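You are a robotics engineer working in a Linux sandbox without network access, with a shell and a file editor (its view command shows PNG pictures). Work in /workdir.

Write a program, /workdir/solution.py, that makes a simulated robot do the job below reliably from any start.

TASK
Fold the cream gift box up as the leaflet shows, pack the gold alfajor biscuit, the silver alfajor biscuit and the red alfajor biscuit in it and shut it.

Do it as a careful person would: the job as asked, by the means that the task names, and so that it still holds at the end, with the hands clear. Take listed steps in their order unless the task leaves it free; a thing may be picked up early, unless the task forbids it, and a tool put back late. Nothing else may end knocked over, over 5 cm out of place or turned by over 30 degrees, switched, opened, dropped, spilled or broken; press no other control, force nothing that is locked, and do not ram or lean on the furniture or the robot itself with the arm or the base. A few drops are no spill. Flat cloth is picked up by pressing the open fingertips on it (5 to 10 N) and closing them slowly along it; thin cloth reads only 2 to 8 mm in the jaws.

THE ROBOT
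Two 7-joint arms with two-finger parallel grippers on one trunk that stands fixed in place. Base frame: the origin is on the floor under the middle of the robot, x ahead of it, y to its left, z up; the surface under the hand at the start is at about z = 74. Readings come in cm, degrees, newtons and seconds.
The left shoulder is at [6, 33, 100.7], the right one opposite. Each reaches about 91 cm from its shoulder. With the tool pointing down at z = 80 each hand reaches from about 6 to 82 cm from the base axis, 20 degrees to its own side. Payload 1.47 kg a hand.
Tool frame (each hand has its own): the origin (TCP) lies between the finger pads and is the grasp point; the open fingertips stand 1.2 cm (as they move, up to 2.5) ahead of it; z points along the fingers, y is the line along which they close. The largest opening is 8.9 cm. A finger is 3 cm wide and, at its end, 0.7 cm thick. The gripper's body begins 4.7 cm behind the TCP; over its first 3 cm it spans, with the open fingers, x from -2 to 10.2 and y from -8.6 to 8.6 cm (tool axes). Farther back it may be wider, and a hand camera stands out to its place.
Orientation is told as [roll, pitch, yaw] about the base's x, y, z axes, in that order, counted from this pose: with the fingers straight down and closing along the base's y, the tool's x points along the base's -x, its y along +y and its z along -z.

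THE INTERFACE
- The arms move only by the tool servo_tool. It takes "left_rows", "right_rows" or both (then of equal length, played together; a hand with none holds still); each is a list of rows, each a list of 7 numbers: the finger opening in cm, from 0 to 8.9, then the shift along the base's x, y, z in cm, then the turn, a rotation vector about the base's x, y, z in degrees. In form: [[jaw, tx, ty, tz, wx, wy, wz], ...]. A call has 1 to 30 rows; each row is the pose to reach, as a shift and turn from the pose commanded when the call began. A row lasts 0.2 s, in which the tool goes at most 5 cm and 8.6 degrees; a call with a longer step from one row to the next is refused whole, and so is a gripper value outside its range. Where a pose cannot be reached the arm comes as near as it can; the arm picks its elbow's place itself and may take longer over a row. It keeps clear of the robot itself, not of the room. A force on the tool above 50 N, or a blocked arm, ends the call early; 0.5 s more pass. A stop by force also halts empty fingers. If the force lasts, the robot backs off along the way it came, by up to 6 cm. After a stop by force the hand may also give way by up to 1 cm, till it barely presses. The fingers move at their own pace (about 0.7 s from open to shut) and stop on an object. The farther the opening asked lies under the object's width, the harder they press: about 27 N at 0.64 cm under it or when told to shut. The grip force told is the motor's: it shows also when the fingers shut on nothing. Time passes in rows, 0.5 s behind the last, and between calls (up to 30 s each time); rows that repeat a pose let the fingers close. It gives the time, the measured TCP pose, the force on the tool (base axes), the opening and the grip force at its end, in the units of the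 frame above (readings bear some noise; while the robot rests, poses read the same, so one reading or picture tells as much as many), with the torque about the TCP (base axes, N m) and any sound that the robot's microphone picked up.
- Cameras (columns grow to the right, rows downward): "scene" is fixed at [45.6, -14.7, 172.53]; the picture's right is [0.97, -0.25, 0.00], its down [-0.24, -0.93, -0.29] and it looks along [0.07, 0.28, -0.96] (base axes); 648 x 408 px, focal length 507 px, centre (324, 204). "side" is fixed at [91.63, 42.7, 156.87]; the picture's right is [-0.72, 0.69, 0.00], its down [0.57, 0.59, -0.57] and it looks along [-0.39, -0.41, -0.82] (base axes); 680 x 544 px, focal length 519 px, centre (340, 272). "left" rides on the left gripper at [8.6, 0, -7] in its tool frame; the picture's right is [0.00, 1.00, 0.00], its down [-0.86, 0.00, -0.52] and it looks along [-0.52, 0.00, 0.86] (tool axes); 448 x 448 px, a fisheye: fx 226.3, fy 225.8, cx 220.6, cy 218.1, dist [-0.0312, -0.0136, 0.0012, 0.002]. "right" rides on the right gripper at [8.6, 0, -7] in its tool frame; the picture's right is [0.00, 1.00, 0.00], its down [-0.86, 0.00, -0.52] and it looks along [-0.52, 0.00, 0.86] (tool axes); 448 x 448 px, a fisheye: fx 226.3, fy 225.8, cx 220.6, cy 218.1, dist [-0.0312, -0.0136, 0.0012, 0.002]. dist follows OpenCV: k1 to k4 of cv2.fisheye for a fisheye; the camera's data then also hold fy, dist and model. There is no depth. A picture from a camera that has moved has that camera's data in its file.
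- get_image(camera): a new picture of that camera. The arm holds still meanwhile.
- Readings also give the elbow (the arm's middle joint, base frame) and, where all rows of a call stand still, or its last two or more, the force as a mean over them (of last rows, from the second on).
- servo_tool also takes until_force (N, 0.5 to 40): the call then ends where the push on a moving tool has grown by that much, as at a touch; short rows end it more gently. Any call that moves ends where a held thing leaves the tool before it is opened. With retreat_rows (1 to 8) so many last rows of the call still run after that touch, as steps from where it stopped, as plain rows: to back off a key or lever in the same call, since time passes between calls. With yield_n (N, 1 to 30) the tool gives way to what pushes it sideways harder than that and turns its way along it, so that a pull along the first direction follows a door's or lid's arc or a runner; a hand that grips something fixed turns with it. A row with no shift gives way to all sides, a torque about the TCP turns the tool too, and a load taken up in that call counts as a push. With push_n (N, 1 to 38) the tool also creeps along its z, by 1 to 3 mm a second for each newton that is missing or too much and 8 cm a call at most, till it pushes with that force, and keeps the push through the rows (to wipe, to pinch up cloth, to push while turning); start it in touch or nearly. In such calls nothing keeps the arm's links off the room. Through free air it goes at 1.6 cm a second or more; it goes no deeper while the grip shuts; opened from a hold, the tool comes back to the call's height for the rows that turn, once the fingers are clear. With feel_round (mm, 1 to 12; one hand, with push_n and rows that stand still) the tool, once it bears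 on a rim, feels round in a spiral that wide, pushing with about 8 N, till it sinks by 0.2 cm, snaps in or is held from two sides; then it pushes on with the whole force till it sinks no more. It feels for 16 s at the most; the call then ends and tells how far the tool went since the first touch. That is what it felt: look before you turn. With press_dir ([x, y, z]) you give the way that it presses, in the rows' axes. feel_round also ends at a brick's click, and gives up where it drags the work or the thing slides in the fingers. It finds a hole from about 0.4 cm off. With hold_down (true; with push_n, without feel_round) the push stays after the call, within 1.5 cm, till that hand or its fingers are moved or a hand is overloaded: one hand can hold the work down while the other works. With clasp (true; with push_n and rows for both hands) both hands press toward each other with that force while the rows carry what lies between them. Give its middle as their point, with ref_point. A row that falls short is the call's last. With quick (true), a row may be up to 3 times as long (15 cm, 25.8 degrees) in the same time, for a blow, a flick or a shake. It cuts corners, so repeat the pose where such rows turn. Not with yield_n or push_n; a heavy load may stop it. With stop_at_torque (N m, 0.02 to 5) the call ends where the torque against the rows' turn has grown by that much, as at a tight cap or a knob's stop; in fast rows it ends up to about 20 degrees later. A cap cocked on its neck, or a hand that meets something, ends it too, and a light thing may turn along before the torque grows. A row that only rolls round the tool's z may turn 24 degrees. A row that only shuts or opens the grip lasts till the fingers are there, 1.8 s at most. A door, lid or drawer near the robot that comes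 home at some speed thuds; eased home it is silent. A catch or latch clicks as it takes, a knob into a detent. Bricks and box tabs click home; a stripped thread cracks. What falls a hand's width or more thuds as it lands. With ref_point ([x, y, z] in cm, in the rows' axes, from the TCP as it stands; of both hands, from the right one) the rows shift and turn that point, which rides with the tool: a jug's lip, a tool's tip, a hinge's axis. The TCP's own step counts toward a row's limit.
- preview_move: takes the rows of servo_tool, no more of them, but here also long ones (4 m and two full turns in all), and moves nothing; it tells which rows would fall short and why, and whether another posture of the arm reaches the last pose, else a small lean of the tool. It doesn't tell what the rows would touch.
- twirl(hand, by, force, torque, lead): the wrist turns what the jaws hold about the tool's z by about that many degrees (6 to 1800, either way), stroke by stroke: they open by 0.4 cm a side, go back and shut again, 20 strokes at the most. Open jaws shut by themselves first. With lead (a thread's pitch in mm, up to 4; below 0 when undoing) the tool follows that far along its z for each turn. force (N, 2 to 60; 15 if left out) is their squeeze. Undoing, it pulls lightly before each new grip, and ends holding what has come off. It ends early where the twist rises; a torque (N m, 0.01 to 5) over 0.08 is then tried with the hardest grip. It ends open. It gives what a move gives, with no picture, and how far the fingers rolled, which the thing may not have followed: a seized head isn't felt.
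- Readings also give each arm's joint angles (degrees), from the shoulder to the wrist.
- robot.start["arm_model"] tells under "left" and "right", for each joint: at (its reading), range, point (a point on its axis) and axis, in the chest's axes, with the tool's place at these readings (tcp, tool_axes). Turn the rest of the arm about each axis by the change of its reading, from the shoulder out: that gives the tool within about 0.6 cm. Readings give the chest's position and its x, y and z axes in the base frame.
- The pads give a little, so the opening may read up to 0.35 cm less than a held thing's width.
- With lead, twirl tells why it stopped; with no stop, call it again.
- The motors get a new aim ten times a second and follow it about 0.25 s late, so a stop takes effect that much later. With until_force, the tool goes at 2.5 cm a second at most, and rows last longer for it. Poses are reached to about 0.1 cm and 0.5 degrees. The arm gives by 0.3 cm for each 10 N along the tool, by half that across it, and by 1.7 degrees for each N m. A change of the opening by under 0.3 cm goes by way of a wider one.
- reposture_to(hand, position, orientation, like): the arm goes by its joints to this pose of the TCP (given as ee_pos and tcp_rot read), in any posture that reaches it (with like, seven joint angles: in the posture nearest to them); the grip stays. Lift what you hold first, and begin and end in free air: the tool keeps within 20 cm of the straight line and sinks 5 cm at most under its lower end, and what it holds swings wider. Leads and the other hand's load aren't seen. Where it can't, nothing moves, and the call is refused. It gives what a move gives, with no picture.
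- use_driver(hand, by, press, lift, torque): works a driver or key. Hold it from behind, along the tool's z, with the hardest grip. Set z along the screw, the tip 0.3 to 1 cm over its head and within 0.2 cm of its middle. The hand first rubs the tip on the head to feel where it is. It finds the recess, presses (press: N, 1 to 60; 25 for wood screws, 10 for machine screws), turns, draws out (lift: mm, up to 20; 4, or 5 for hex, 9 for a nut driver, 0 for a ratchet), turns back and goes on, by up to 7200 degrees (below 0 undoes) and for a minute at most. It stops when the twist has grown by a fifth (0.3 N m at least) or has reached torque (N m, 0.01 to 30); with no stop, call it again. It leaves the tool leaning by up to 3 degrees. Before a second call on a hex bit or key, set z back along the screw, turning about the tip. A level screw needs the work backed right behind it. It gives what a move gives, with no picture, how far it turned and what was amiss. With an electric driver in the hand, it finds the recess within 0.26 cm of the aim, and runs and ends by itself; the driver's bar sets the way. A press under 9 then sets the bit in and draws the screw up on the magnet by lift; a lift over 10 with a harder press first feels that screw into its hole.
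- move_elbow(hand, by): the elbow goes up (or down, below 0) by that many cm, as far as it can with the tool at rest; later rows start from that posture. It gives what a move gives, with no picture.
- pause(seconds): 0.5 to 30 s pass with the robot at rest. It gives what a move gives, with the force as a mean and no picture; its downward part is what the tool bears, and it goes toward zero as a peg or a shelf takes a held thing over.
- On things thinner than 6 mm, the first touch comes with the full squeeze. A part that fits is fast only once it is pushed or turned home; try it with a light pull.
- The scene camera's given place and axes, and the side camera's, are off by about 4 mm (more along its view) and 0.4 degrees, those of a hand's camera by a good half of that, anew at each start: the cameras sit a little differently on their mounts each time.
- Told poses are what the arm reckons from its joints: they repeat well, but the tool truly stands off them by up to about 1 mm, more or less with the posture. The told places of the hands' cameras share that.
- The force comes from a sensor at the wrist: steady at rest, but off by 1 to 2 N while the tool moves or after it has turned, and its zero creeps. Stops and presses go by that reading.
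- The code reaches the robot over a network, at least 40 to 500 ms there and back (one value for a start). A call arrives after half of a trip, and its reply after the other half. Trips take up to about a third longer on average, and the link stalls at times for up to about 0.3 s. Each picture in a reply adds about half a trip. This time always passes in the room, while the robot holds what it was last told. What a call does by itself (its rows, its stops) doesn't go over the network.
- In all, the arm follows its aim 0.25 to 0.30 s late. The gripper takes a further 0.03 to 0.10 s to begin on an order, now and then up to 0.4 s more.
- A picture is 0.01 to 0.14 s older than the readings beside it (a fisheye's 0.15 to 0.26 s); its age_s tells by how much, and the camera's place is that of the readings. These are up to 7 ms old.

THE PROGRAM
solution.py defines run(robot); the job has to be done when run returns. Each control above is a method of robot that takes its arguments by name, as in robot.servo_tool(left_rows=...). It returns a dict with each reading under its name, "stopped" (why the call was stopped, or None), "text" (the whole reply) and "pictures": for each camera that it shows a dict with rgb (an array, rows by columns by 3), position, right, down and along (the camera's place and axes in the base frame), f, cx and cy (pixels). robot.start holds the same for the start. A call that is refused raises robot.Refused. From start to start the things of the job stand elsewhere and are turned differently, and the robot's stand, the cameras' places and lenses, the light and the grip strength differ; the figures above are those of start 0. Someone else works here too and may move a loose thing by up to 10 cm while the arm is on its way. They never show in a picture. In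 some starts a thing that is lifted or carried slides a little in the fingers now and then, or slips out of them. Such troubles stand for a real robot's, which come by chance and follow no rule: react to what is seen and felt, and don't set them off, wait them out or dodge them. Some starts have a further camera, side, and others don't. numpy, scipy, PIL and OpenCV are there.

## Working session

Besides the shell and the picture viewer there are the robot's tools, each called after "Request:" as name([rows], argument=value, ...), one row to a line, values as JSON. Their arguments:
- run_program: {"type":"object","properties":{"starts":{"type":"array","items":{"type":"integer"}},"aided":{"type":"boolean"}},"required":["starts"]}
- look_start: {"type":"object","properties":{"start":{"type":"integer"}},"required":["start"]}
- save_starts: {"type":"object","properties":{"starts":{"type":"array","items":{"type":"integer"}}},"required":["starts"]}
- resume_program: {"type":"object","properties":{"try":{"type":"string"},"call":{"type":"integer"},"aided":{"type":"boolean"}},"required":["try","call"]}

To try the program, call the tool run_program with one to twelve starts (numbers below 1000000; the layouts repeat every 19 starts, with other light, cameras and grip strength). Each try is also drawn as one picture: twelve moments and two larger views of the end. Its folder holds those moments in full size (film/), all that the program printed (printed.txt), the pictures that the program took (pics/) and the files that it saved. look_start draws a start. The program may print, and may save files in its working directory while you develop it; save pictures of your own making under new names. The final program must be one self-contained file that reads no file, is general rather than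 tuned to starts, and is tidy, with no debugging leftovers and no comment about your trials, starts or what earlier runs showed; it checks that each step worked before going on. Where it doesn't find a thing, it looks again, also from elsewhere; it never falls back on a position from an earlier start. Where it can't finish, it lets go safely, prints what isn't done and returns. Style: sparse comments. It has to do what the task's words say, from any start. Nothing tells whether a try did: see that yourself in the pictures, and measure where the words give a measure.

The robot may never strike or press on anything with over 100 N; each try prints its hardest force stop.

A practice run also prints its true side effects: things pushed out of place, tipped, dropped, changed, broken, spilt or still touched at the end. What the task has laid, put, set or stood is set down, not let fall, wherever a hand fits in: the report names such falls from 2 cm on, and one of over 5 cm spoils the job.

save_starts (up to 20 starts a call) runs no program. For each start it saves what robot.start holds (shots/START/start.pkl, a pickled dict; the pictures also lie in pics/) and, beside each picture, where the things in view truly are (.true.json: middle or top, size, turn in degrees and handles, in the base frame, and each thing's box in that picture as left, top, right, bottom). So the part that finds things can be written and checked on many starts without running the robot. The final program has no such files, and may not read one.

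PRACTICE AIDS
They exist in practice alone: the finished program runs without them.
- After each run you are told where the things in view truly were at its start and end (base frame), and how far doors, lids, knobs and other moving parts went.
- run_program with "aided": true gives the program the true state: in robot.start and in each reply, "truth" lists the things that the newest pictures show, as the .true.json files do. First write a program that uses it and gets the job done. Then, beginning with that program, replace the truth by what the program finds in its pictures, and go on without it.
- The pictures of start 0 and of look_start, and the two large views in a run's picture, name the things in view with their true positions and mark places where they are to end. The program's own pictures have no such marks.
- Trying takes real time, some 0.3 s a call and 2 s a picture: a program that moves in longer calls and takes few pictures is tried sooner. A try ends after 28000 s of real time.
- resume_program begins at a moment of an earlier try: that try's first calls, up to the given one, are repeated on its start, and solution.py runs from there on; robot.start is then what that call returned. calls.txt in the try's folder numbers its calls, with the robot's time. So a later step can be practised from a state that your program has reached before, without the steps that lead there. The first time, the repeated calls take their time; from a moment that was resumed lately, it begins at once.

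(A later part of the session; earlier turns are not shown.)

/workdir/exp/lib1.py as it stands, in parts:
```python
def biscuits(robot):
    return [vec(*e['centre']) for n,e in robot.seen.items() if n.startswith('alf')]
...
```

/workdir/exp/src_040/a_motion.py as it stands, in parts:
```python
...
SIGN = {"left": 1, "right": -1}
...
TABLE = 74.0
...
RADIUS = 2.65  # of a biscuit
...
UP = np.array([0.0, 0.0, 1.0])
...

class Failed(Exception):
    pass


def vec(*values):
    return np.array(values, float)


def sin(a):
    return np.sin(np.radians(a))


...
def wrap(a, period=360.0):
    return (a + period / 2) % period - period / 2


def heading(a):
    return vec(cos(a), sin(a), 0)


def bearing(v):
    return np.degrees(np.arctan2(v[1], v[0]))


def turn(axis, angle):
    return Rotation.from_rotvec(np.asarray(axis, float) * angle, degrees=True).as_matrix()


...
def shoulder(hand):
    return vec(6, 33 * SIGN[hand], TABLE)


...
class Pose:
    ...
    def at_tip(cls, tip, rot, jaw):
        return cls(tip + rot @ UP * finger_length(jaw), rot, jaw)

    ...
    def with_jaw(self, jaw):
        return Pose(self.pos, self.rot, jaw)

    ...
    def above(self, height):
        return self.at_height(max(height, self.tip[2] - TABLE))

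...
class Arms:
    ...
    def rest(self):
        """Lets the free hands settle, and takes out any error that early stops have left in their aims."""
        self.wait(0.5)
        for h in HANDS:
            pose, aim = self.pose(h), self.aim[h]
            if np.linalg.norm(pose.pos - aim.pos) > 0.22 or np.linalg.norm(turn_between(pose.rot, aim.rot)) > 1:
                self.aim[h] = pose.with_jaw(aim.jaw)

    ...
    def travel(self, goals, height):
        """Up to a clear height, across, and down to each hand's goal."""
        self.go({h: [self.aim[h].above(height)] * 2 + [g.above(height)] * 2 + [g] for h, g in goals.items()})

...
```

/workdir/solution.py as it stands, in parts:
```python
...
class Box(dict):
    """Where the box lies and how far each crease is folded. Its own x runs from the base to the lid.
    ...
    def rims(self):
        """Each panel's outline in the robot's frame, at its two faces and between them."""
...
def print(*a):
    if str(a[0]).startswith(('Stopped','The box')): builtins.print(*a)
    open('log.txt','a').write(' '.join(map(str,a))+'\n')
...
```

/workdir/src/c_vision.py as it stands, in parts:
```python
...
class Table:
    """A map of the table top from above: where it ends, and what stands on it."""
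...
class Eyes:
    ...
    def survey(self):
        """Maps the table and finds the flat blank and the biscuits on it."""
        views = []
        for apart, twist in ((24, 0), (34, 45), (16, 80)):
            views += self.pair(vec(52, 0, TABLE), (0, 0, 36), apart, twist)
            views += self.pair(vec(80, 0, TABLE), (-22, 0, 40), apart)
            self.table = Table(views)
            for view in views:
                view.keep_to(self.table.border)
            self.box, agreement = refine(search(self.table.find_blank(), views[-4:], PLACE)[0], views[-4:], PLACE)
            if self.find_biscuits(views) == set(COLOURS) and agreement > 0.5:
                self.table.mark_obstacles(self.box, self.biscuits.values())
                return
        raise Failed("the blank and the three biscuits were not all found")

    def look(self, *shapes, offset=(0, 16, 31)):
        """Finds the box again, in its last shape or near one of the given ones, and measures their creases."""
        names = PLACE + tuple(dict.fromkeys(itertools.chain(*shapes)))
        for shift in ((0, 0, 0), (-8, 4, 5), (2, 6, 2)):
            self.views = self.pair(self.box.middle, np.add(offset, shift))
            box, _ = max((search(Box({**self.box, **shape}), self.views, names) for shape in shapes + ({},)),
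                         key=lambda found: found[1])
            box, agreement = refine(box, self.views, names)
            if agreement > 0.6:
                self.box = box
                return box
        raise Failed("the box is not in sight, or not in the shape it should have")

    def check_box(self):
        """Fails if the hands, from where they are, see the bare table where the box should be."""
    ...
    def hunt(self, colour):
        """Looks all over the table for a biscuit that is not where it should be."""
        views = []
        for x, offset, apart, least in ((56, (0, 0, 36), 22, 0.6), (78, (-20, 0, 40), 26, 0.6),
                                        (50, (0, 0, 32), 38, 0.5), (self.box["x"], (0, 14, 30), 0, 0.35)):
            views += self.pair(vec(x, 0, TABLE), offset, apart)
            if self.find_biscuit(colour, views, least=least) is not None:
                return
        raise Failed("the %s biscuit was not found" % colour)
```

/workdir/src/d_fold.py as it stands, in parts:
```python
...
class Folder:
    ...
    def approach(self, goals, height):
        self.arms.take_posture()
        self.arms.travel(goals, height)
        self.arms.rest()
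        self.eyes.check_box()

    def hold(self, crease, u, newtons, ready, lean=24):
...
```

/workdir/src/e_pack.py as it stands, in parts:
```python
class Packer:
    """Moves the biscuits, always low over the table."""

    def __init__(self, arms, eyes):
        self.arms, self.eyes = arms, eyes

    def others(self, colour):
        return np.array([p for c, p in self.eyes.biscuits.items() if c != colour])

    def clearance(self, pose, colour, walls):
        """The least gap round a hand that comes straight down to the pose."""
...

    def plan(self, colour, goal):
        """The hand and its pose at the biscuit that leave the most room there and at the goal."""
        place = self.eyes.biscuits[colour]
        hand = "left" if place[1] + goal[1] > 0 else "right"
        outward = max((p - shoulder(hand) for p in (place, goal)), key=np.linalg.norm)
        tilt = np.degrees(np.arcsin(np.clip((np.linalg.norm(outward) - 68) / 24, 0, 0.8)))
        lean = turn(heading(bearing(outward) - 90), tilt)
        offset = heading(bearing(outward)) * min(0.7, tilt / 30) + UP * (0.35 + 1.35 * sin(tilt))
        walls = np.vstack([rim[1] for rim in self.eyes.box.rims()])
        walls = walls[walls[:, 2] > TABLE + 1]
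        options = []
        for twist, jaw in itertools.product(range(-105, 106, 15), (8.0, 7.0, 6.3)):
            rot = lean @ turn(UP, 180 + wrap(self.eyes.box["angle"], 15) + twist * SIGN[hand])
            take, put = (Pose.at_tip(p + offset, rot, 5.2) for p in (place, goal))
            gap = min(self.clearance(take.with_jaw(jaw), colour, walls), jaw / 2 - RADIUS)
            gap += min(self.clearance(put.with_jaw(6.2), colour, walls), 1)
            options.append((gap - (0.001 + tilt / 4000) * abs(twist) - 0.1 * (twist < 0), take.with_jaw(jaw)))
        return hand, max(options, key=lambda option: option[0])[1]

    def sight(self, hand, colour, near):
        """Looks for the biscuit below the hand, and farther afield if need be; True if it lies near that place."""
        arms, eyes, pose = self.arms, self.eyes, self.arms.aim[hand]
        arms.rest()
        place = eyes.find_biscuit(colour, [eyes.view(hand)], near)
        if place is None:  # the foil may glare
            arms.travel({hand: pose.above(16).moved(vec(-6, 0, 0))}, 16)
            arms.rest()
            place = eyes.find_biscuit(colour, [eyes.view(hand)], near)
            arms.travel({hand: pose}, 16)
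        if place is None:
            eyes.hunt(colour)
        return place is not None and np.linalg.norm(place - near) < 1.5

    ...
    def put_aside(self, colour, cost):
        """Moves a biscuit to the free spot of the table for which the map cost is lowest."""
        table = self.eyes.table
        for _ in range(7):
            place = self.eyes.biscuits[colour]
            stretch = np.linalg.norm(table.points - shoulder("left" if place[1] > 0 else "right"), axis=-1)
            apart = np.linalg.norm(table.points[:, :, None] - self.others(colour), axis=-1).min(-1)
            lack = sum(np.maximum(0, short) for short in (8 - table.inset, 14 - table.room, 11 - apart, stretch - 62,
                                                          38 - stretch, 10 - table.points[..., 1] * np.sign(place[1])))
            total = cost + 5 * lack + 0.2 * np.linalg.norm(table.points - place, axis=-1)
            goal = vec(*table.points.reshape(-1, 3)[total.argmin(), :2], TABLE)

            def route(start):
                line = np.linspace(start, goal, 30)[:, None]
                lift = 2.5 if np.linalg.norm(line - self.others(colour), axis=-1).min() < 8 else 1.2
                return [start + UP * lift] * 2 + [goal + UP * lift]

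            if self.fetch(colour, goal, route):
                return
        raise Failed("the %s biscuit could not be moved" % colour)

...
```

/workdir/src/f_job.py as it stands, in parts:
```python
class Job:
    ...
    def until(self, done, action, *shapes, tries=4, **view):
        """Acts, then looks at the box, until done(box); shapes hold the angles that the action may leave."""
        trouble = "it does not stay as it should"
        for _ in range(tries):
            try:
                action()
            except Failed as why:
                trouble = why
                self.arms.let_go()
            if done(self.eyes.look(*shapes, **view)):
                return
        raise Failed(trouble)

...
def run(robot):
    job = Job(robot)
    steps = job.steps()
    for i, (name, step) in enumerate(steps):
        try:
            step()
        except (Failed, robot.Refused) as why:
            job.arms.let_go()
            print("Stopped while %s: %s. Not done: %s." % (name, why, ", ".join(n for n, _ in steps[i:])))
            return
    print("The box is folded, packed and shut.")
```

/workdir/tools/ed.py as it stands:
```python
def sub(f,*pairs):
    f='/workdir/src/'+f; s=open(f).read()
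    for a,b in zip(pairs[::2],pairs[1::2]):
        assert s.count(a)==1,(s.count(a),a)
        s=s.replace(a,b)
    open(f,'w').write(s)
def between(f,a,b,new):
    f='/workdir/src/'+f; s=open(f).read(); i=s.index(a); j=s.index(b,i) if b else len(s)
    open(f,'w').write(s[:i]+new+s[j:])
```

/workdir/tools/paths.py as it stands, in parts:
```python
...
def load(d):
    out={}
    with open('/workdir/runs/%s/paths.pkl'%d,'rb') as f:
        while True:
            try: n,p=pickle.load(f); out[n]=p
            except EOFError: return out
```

View /workdir/v/m.png

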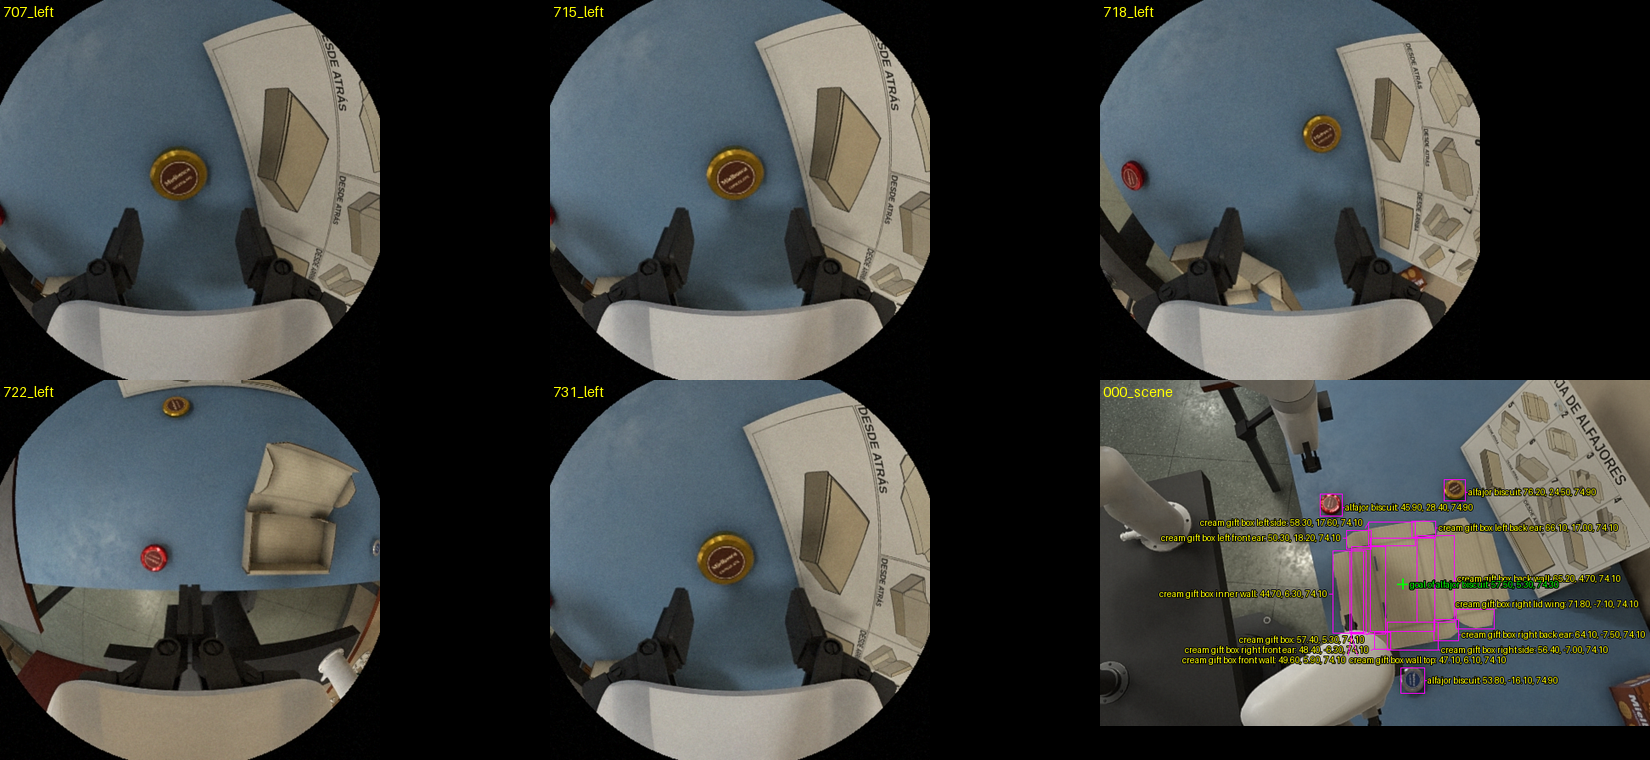

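```bash
cd /workdir && python3 - <<'P'
exec(open('tools/ed.py').read())
between('e_pack.py','    def plan(self','    def sight(self','''    def plan(self, colour, goal):
        """The hand and its pose at the biscuit that leave the most room there and at the goal.

        The fingertips stay level with each other, below the biscuit's widest part, however the hand leans.
        """
        place = self.eyes.biscuits[colour]
        hand = "left" if place[1] + goal[1] > 0 else "right"
        walls = np.vstack([rim[1] for rim in self.eyes.box.rims()])
        walls = walls[walls[:, 2] > TABLE + 1]
        options = []
        for twist, lean, jaw in itertools.product(range(-105, 106, 15), range(0, 51, 10), (8.0, 7.0, 6.3)):
            yaw = wrap(self.eyes.box["angle"], 15) + twist * SIGN[hand]
            stretch = max(np.linalg.norm(p - heading(yaw) * 24 * sin(lean) - shoulder(hand)) for p in (place, goal))
            if stretch > 68 or abs(twist) * lean > 1500:
                continue
            rot = turn(heading(yaw - 90), lean) @ turn(UP, 180 + yaw)
            offset = heading(yaw) * min(0.9, lean / 35) + UP * (0.22 + 1.4 * sin(lean))
            take, put = (Pose.at_tip(p + offset, rot, 5.2) for p in (place, goal))
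            gap = min(self.clearance(take.with_jaw(jaw), colour, walls), jaw / 2 - RADIUS)
            gap += min(self.clearance(put.with_jaw(6.2), colour, walls), 1)
            options.append((gap + 0.01 * jaw - 0.02 * lean - 0.001 * abs(twist) - 0.1 * (twist < 0), take.with_jaw(jaw)))
        if not options:
            raise GaveUp("the %s biscuit is out of reach" % colour)
        return hand, max(options, key=lambda option: option[0])[1]

''')
sub('e_pack.py','raise Failed("the %s biscuit could not be moved"','raise GaveUp("the %s biscuit could not be moved"')
sub('a_motion.py','''class Failed(Exception):
    pass
''','''class Failed(Exception):
    """An attempt went wrong, and may be made again."""


class GaveUp(Exception):
    """No further attempt is likely to help."""
''')
sub('c_vision.py','raise Failed("the %s biscuit was not found"','raise GaveUp("the %s biscuit was not found"',
'raise Failed("the box is not in sight,','raise GaveUp("the box is not in sight,','raise Failed("the blank and the three','raise GaveUp("the blank and the three')
sub('f_job.py','raise Failed(trouble)','raise GaveUp(trouble)','except (Failed, robot.Refused)','except (Failed, GaveUp, robot.Refused)')
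sub('d_fold.py','''        self.arms.travel(goals, height)
        self.arms.rest()
        self.eyes.check_box()
''','''        for poses in ({h: goal.above(height) for h, goal in goals.items()}, goals):
            self.arms.travel(poses, height)
            self.arms.rest()
            self.eyes.check_box()
''')
P
./build.sh; cat > tools/t4.py <<'P'
import pickle,glob,types,sys
exec(open('/workdir/solution.py').read())
np.set_printoptions(precision=1,suppress=True)
done={}
for f in sorted(glob.glob('/workdir/runs/*/state7.pkl')): done[int(f.split('start')[1].split('/')[0])%19]=f
for k,f in sorted(done.items()):
    out=[]
    for g in (f.replace('state7','state1'),f):
      try: S=pickle.load(open(g,'rb'))
      except Exception: continue
      e=types.SimpleNamespace(box=Box(S['box']),table=Table.__new__(Table),biscuits=S['biscuits']); e.table.__dict__=S['table']; P=Packer(None,e)
      for c,p in e.biscuits.items():
        goal=vec(52,21*np.sign(p[1])*(1 if g==f else 1.5),74); h,t=P.plan(c,goal); lean=np.degrees(np.arccos(t.rot[2,2])); tw=wrap(bearing(t.rot[:,1])+90)*SIGN[h]
        cl=P.clearance(t,c,[])
        if lean>1 or t.jaw<8 or cl<1.3: out.append('%s%s %s tw%.0f lean%.0f j%.0f cl%.1f'%(g[-5],c[0],p[:2],tw,lean,t.jaw,cl))
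    print(k,' | '.join(out))
P
python3 tools/t4.py
```

```text
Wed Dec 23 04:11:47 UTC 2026
0 1g [76.4 24.6] tw11 lean40 j8 cl2.0 | 7g [76.2 24.4] tw-45 lean30 j8 cl1.5
1 1r [77.9 38.7] tw-10 lean20 j8 cl4.0 | 7r [77.6 38.4] tw0 lean10 j8 cl3.4
2 
3 
4 1s [ 86.8 -22.7] tw6 lean40 j8 cl4.5 | 7s [ 86.8 -22.7] tw1 lean40 j8 cl4.5
5 
6 
7 
8 
9 1r [74.6 32.4] tw73 lean10 j8 cl8.9 | 7r [74.6 32.1] tw-0 lean10 j8 cl6.9
10 1r [74.  25.6] tw1 lean10 j8 cl9.7
11 1s [ 78.7 -24.7] tw-2 lean20 j8 cl4.3 | 7s [ 78.8 -24.9] tw0 lean20 j8 cl4.3
12 
13 
14 1r [75.1 29.1] tw47 lean10 j8 cl8.5 | 7r [75.1 28.4] tw-0 lean10 j8 cl4.7
15 
16 
17 1s [ 77.9 -24.7] tw3 lean20 j8 cl7.0 | 7s [ 78.  -24.8] tw0 lean20 j8 cl6.8
18 /workdir/tools/t4.py:13: RuntimeWarning: invalid value encountered in arccos
  goal=vec(52,21*np.sign(p[1])*(1 if g==f else 1.5),74); h,t=P.plan(c,goal); lean=np.degrees(np.arccos(t.rot[2,2])); tw=wrap(bearing(t.rot[:,1])+90)*SIGN[h]
```

```bash
cd /workdir && wc -l src/*.py solution.py && cat build.sh tools/dev.sh
```

```text
   260 src/a_motion.py
    82 src/b_box.py
   335 src/c_vision.py
   324 src/d_fold.py
    90 src/dev.py
   123 src/e_pack.py
   162 src/f_job.py
  1286 solution.py
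  2662 total
#!/bin/bash
cd /workdir
if [ -n "$1" ]; then cat src/[a-z]_*.py src/dev.py $1 > solution.py; else cat src/[a-z]_*.py > solution.py; fi
python3 -m py_compile solution.py; date
#!/bin/bash
# tools/dev.sh [last_step] [run_dir step]  -> dev build (log.txt, fit*.pkl, state*.pkl); with run_dir+step prints the call to resume from
cd /workdir; python3 - "$@" <<'P' > exp/cfg.py
import sys,zlib,base64,pickle
a=sys.argv[1:]
if a: print("DEV['last']=%s"%a[0])
if len(a)>2:
    d=open('runs/%s/state%s.pkl'%(a[1],a[2]),'rb').read(); print("DEV['state']=%r"%base64.b64encode(zlib.compress(d))); print('resume call',pickle.loads(d)['n'],file=sys.stderr)
P
./build.sh exp/cfg.py
```

```bash
cd /workdir && cat src/a_motion.py src/b_box.py
```

```text
"""Folds the gift box as its leaflet shows, packs the three alfajores and shuts it."""
import itertools
import re

import cv2
import numpy as np
from scipy import ndimage, optimize
from scipy.spatial.transform import Rotation

HANDS = ("left", "right")
SIGN = {"left": 1, "right": -1}
OTHER = {"left": "right", "right": "left"}
TABLE = 74.0
CARD = 0.3
BACK = 5.65  # from the middle of the box's base to its front and back creases
SIDE = 10.15
MIDDLE = 4.3
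RADIUS = 2.65  # of a biscuit
HOLD = 4.95  # an opening that holds a biscuit without crushing it
COLOURS = ("gold", "silver", "red")
FINGER = 0.7
OPEN = 8.9
STIFFNESS = 14.0  # N for each cm that a hand is sent into an obstacle
UP = np.array([0.0, 0.0, 1.0])
POSTURE = [-88, 38, 110, 117, -35, 80, 35]


class Failed(Exception):
    """An attempt went wrong, and may be made again."""


class GaveUp(Exception):
    """No further attempt is likely to help."""


def vec(*values):
    return np.array(values, float)


def sin(a):
    return np.sin(np.radians(a))


def cos(a):
    return np.cos(np.radians(a))


def wrap(a, period=360.0):
    return (a + period / 2) % period - period / 2


def heading(a):
    return vec(cos(a), sin(a), 0)


def bearing(v):
    return np.degrees(np.arctan2(v[1], v[0]))


def turn(axis, angle):
    return Rotation.from_rotvec(np.asarray(axis, float) * angle, degrees=True).as_matrix()


def turn_between(a, b):
    return Rotation.from_matrix(b @ a.T).as_rotvec(degrees=True)


def shoulder(hand):
    return vec(6, 33 * SIGN[hand], TABLE)


def finger_length(jaw):
    """How far the fingertips stand ahead of the TCP; they swing on 5.5 cm links."""
    return np.sqrt(5.5 ** 2 - (jaw / 2 - 0.9) ** 2) - 2.95


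class Pose:
    def __init__(self, pos, rot, jaw):
        self.pos, self.rot, self.jaw = np.array(pos, float), rot, float(np.clip(jaw, 0, OPEN))

    @classmethod
    def at_tip(cls, tip, rot, jaw):
        return cls(tip + rot @ UP * finger_length(jaw), rot, jaw)

    @property
    def tip(self):
        return self.pos - self.rot @ UP * finger_length(self.jaw)

    def moved(self, by):
        return Pose(self.pos + by, self.rot, self.jaw)

    def with_jaw(self, jaw):
        return Pose(self.pos, self.rot, jaw)

    def at_height(self, height):
        return self.moved(UP * (TABLE + height - self.tip[2]))

    def above(self, height):
        return self.at_height(max(height, self.tip[2] - TABLE))

    def swung(self, pivot, rot):
        return Pose(pivot + rot @ (self.pos - pivot), rot @ self.rot, self.jaw)

    def drawn_back(self, by):
        return self.moved(self.rot @ UP * by)

    def toward(self, goal, t):
        rot = turn(turn_between(self.rot, goal.rot), t) @ self.rot
        return Pose(self.pos + (goal.pos - self.pos) * t, rot, self.jaw + (goal.jaw - self.jaw) * t)


def parked(hand):
    return Pose(vec(47, 29 * SIGN[hand], 99), turn(UP, 180), 0)


class Arms:
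    """Absolute paths for the two hands on top of the robot's relative rows."""

    def __init__(self, robot):
        self.robot = robot
        self.reading = robot.pause(seconds=0.5)
        self.aim = {h: self.pose(h) for h in HANDS}
        self.zero = {h: np.zeros(3) for h in HANDS}
        self.clicks = 0

    def note(self, reply):
        self.reading = reply
        self.clicks += sum(line.count("click") for line in reply["text"].splitlines() if line.startswith("heard"))
        return reply

    def pose(self, hand):
        r = self.reading
        rot = Rotation.from_euler("xyz", r[hand + "_tcp_rot"], degrees=True).as_matrix()
        return Pose(r[hand + "_ee_pos"], rot, r[hand + "_gripper_width"])

    def force(self, hand):
        return np.array(self.reading[hand + "_wrist_force"]) - self.zero[hand]

    def tare(self, *hands):
        for h in hands:
            self.zero[h] = np.array(self.reading[h + "_wrist_force"])

    def rows(self, hand, poses):
        start = self.aim[hand]
        return [[p.jaw, *(p.pos - start.pos).tolist(), *turn_between(start.rot, p.rot).tolist()] for p in poses]

    def subdivide(self, paths, step):
        dense, last = {h: [] for h in paths}, dict(self.aim)
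        for i in range(max(map(len, paths.values()))):
            goal = {h: path[min(i, len(path) - 1)] for h, path in paths.items()}
            need = max(max(np.linalg.norm(g.pos - last[h].pos) / step,
                           np.linalg.norm(turn_between(last[h].rot, g.rot)) / 8.2) for h, g in goal.items())
            n = max(1, int(np.ceil(need - 1e-6)))
            for h, g in goal.items():
                dense[h] += [last[h].toward(g, (j + 1) / n) for j in range(n)]
            last = goal
        return dense

    def move(self, paths, step=4.0, stop_on_loss=False, **options):
        """Plays a pose or a list of poses for each hand; returns why it ended early, if it did."""
        paths = {h: [p] if isinstance(p, Pose) else list(p) for h, p in paths.items()}
        while all(paths.values()):
            dense = self.subdivide(paths, step)
            rows = {h + "_rows": self.rows(h, d[:30]) for h, d in dense.items()}
            reply = self.note(self.robot.servo_tool(**rows, **options))
            why, done = reply["stopped"], 30
            if why:
                row = re.search(r"stopped in row (\d+)", reply["text"])
                done = int(row.group(1)) if row else 30
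            short = [h for h in dense if h + " hand out of reach" in reply["text"]]
            for h, d in dense.items():
                self.aim[h] = d[:done][-1]
            wanted = dict(self.aim)
            for h in HANDS if why else short:
                self.aim[h] = self.pose(h).with_jaw(wanted[h].jaw)
            if short:
                return "out of reach"
            if why and "left the tool" not in reply["text"]:
                return why
            if why and stop_on_loss:
                return "lost"
            paths = {h: d[done:] for h, d in dense.items()}
            if why:  # a stop also lets off a hand that was pressing
                paths = {h: paths.get(h) or [wanted[h]] for h in HANDS}
        return None

    def go(self, paths, step=4.0):
        why = self.move(paths, step)
        if why:
            raise Failed("a move ended early (%s)" % why)

    def wait(self, seconds):
        self.note(self.robot.pause(seconds=seconds))

    def rest(self):
        """Lets the free hands settle, and takes out any error that early stops have left in their aims."""
        self.wait(0.5)
        for h in HANDS:
            pose, aim = self.pose(h), self.aim[h]
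            if np.linalg.norm(pose.pos - aim.pos) > 0.22 or np.linalg.norm(turn_between(pose.rot, aim.rot)) > 1:
                self.aim[h] = pose.with_jaw(aim.jaw)

    def grip(self, hand, jaw):
        self.go({hand: [self.aim[hand].with_jaw(jaw)] * 3})
        return self.pose(hand).jaw

    def settle(self, goals):
        """Makes up for what loaded arms give."""
        for _ in range(2):
            self.go({h: self.aim[h].moved(np.clip(g.pos - self.pose(h).pos, -0.5, 0.5)) for h, g in goals.items()}, 0.5)

    def travel(self, goals, height):
        """Up to a clear height, across, and down to each hand's goal."""
        self.go({h: [self.aim[h].above(height)] * 2 + [g.above(height)] * 2 + [g] for h, g in goals.items()})

    def take_posture(self):
        """Sets the elbows outward, where every joint has room; they drift as the hands move about."""
        self.move({h: self.aim[h].above(20) for h in HANDS})
        for h in HANDS:
            for x, y, z in ((48, 26, 102), (45, 32, 106), (52, 22, 108)):
                try:
                    self.note(self.robot.reposture_to(hand=h, position=[x, y * SIGN[h], z], orientation=[0, 0, 180],
                                                      like=POSTURE))
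                except self.robot.Refused:
                    continue
                self.aim[h] = Pose(vec(x, y * SIGN[h], z), turn(UP, 180), self.aim[h].jaw)
                break
            else:
                raise Failed("the %s arm found no working posture" % h)
        self.rest()

    def press(self, hand, direction, newtons, limit):
        """Advances along direction until the hand pushes that hard; False if it met nothing."""
        start = self.aim[hand].pos
        for _ in range(6):
            force = self.force(hand)
            missing = newtons + force @ direction
            if abs(missing) < max(1.2, 0.15 * newtons):
                return True
            room = limit - (self.aim[hand].pos - start) @ direction
            if room < 0.01 and missing > 0:
                break
            self.go({hand: self.aim[hand].moved(direction * min(0.8 * missing / STIFFNESS, room))}, 0.5)
        return -self.force(hand) @ direction > 0.6 * newtons

    def bear_down(self, hand, newtons, touch=0.5):
        self.tare(hand)
        # A loaded arm creeps away from its shoulder, so the push is aimed a little toward it.
        inward = (shoulder(hand) - self.aim[hand].pos) * (1, 1, 0)
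        down = -UP + 0.2 * inward / np.linalg.norm(inward)
        start = self.aim[hand].at_height(touch)
        self.go({hand: [start, start.moved(down * 0.8 * newtons / STIFFNESS)]}, 0.5)
        if not self.press(hand, -UP, newtons, 1.8):
            raise Failed("found nothing to hold down")

    def let_go(self):
        """Opens the fingers a little and draws both hands up and apart."""
        self.move({h: [self.aim[h].with_jaw(self.pose(h).jaw + 1.5)] * 3 for h in HANDS})
        self.move({h: self.aim[h].drawn_back(6).moved(UP * 2) for h in HANDS}, 1.5)
        self.move({h: [self.aim[h].above(20), parked(h)] for h in HANDS})


def mirrored(half):
    return half + [(x, -y) for x, y in reversed(half)]


def blank():
    """Each panel of the flat blank: its parent, a point on its crease, its way outward and its outline."""
    panels = {
        "base": (None, (BACK, 0), 180, mirrored([(-BACK, SIDE), (BACK, SIDE)])),
        "front wall": ("base", (-BACK, 0), 180, mirrored([(-9.95, SIDE), (-BACK, SIDE)])),
        "wall top": ("front wall", (-9.95, 0), 180, mirrored([(-10.64, 9.7), (-9.95, 9.7)])),
        "inner wall": ("wall top", (-10.64, 0), 180, mirrored([(-14.8, 9.7), (-10.64, 9.7)])),
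        "back wall": ("base", (BACK, 0), 0, mirrored([(BACK, SIDE), (9.95, SIDE)])),
        "lid": ("back wall", (9.95, 0), 0, mirrored([(9.95, 9.7), (20.25, 9.7)])),
        "flap": ("lid", (20.25, 0), 0, mirrored([(20.25, 9.25), (23.7, 8.15)])),
    }
    for side, s in SIGN.items():
        for name, parent, (x, y), outward, outline in (
                ("side", "base", (0, SIDE), 90, [(-5.3, SIDE), (-5.3, 14.5), (5.3, 14.5), (5.3, SIDE)]),
                ("front ear", side + " side", (-5.3, 12), 180,
                 [(-10.9, 10.4), (-10.9, 13.2), (-9.0, 14.3), (-5.3, 14.3), (-5.3, 10.4)]),
                ("back ear", side + " side", (5.3, 12), 0,
                 [(5.3, 10.4), (5.3, 14.3), (8.5, 14.3), (10.35, 13.2), (10.35, 10.4)]),
                ("wing", "lid", (16.2, 9.7), 90,
                 [(10.5, 9.7), (11.4, 11.5), (12.7, 12.7), (14.3, 13.25), (18.2, 13.25), (19.5, 9.7)])):
            panels[side + " " + name] = (parent, (x, y * s), outward * s, [(u, v * s) for u, v in outline])
    return panels


def dotted(outline):
    corners = np.array(outline, float)
    return np.vstack([np.linspace(a, b, int(np.linalg.norm(b - a) / 0.7) + 1, endpoint=False)
                      for a, b in zip(corners, np.roll(corners, -1, 0))])


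PANELS = blank()
RIMS = {name: np.stack([np.insert(dotted(p[3]), 2, z, 1) for z in (0, CARD / 2, CARD)]) for name, p in PANELS.items()}
PLACE = ("x", "y", "angle")


class Box(dict):
    """Where the box lies and how far each crease is folded. Its own x runs from the base to the lid.

    "tipped" is a fold of the back wall that has left the lid on the table and raised the tray instead.
    """

    def __missing__(self, name):
        return 0.0

    def changed(self, names, values):
        return Box({**self, **dict(zip(names, values))})

    def point(self, x, y, z=0.0):
        return vec(self["x"], self["y"], TABLE) + turn(UP, self["angle"]) @ vec(x, y, z)

    @property
    def middle(self):
        """The middle of the whole blank, about which it is turned."""
        return self.point(MIDDLE, 0)

    def placed(self, middle, angle):
        return self.changed(PLACE, (*(middle - heading(angle) * MIDDLE)[:2], angle))

    def rims(self):
        """Each panel's outline in the robot's frame, at its two faces and between them."""
        frames, rims = {None: (turn(UP, self["angle"]), self.point(0, 0))}, []
        for name, (parent, pivot, outward, _) in PANELS.items():
            rot, shift = frames[parent]
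            angle = self[name] + self["tipped"] * (name in ("base", "back wall"))
            if angle:
                fold, pivot = turn(heading(outward - 90), angle), vec(*pivot, CARD / 2)
                rot, shift = rot @ fold, shift + rot @ (pivot - fold @ pivot)
            frames[name] = rot, shift
            rims.append(RIMS[name] @ rot.T + shift)
        return rims

    def local(self, point):
        return ((point - self.point(0, 0)) @ turn(UP, self["angle"]))[..., :2]

    def holds(self, point):
        return (abs(self.local(point)) < (BACK, SIDE)).all(-1)
```

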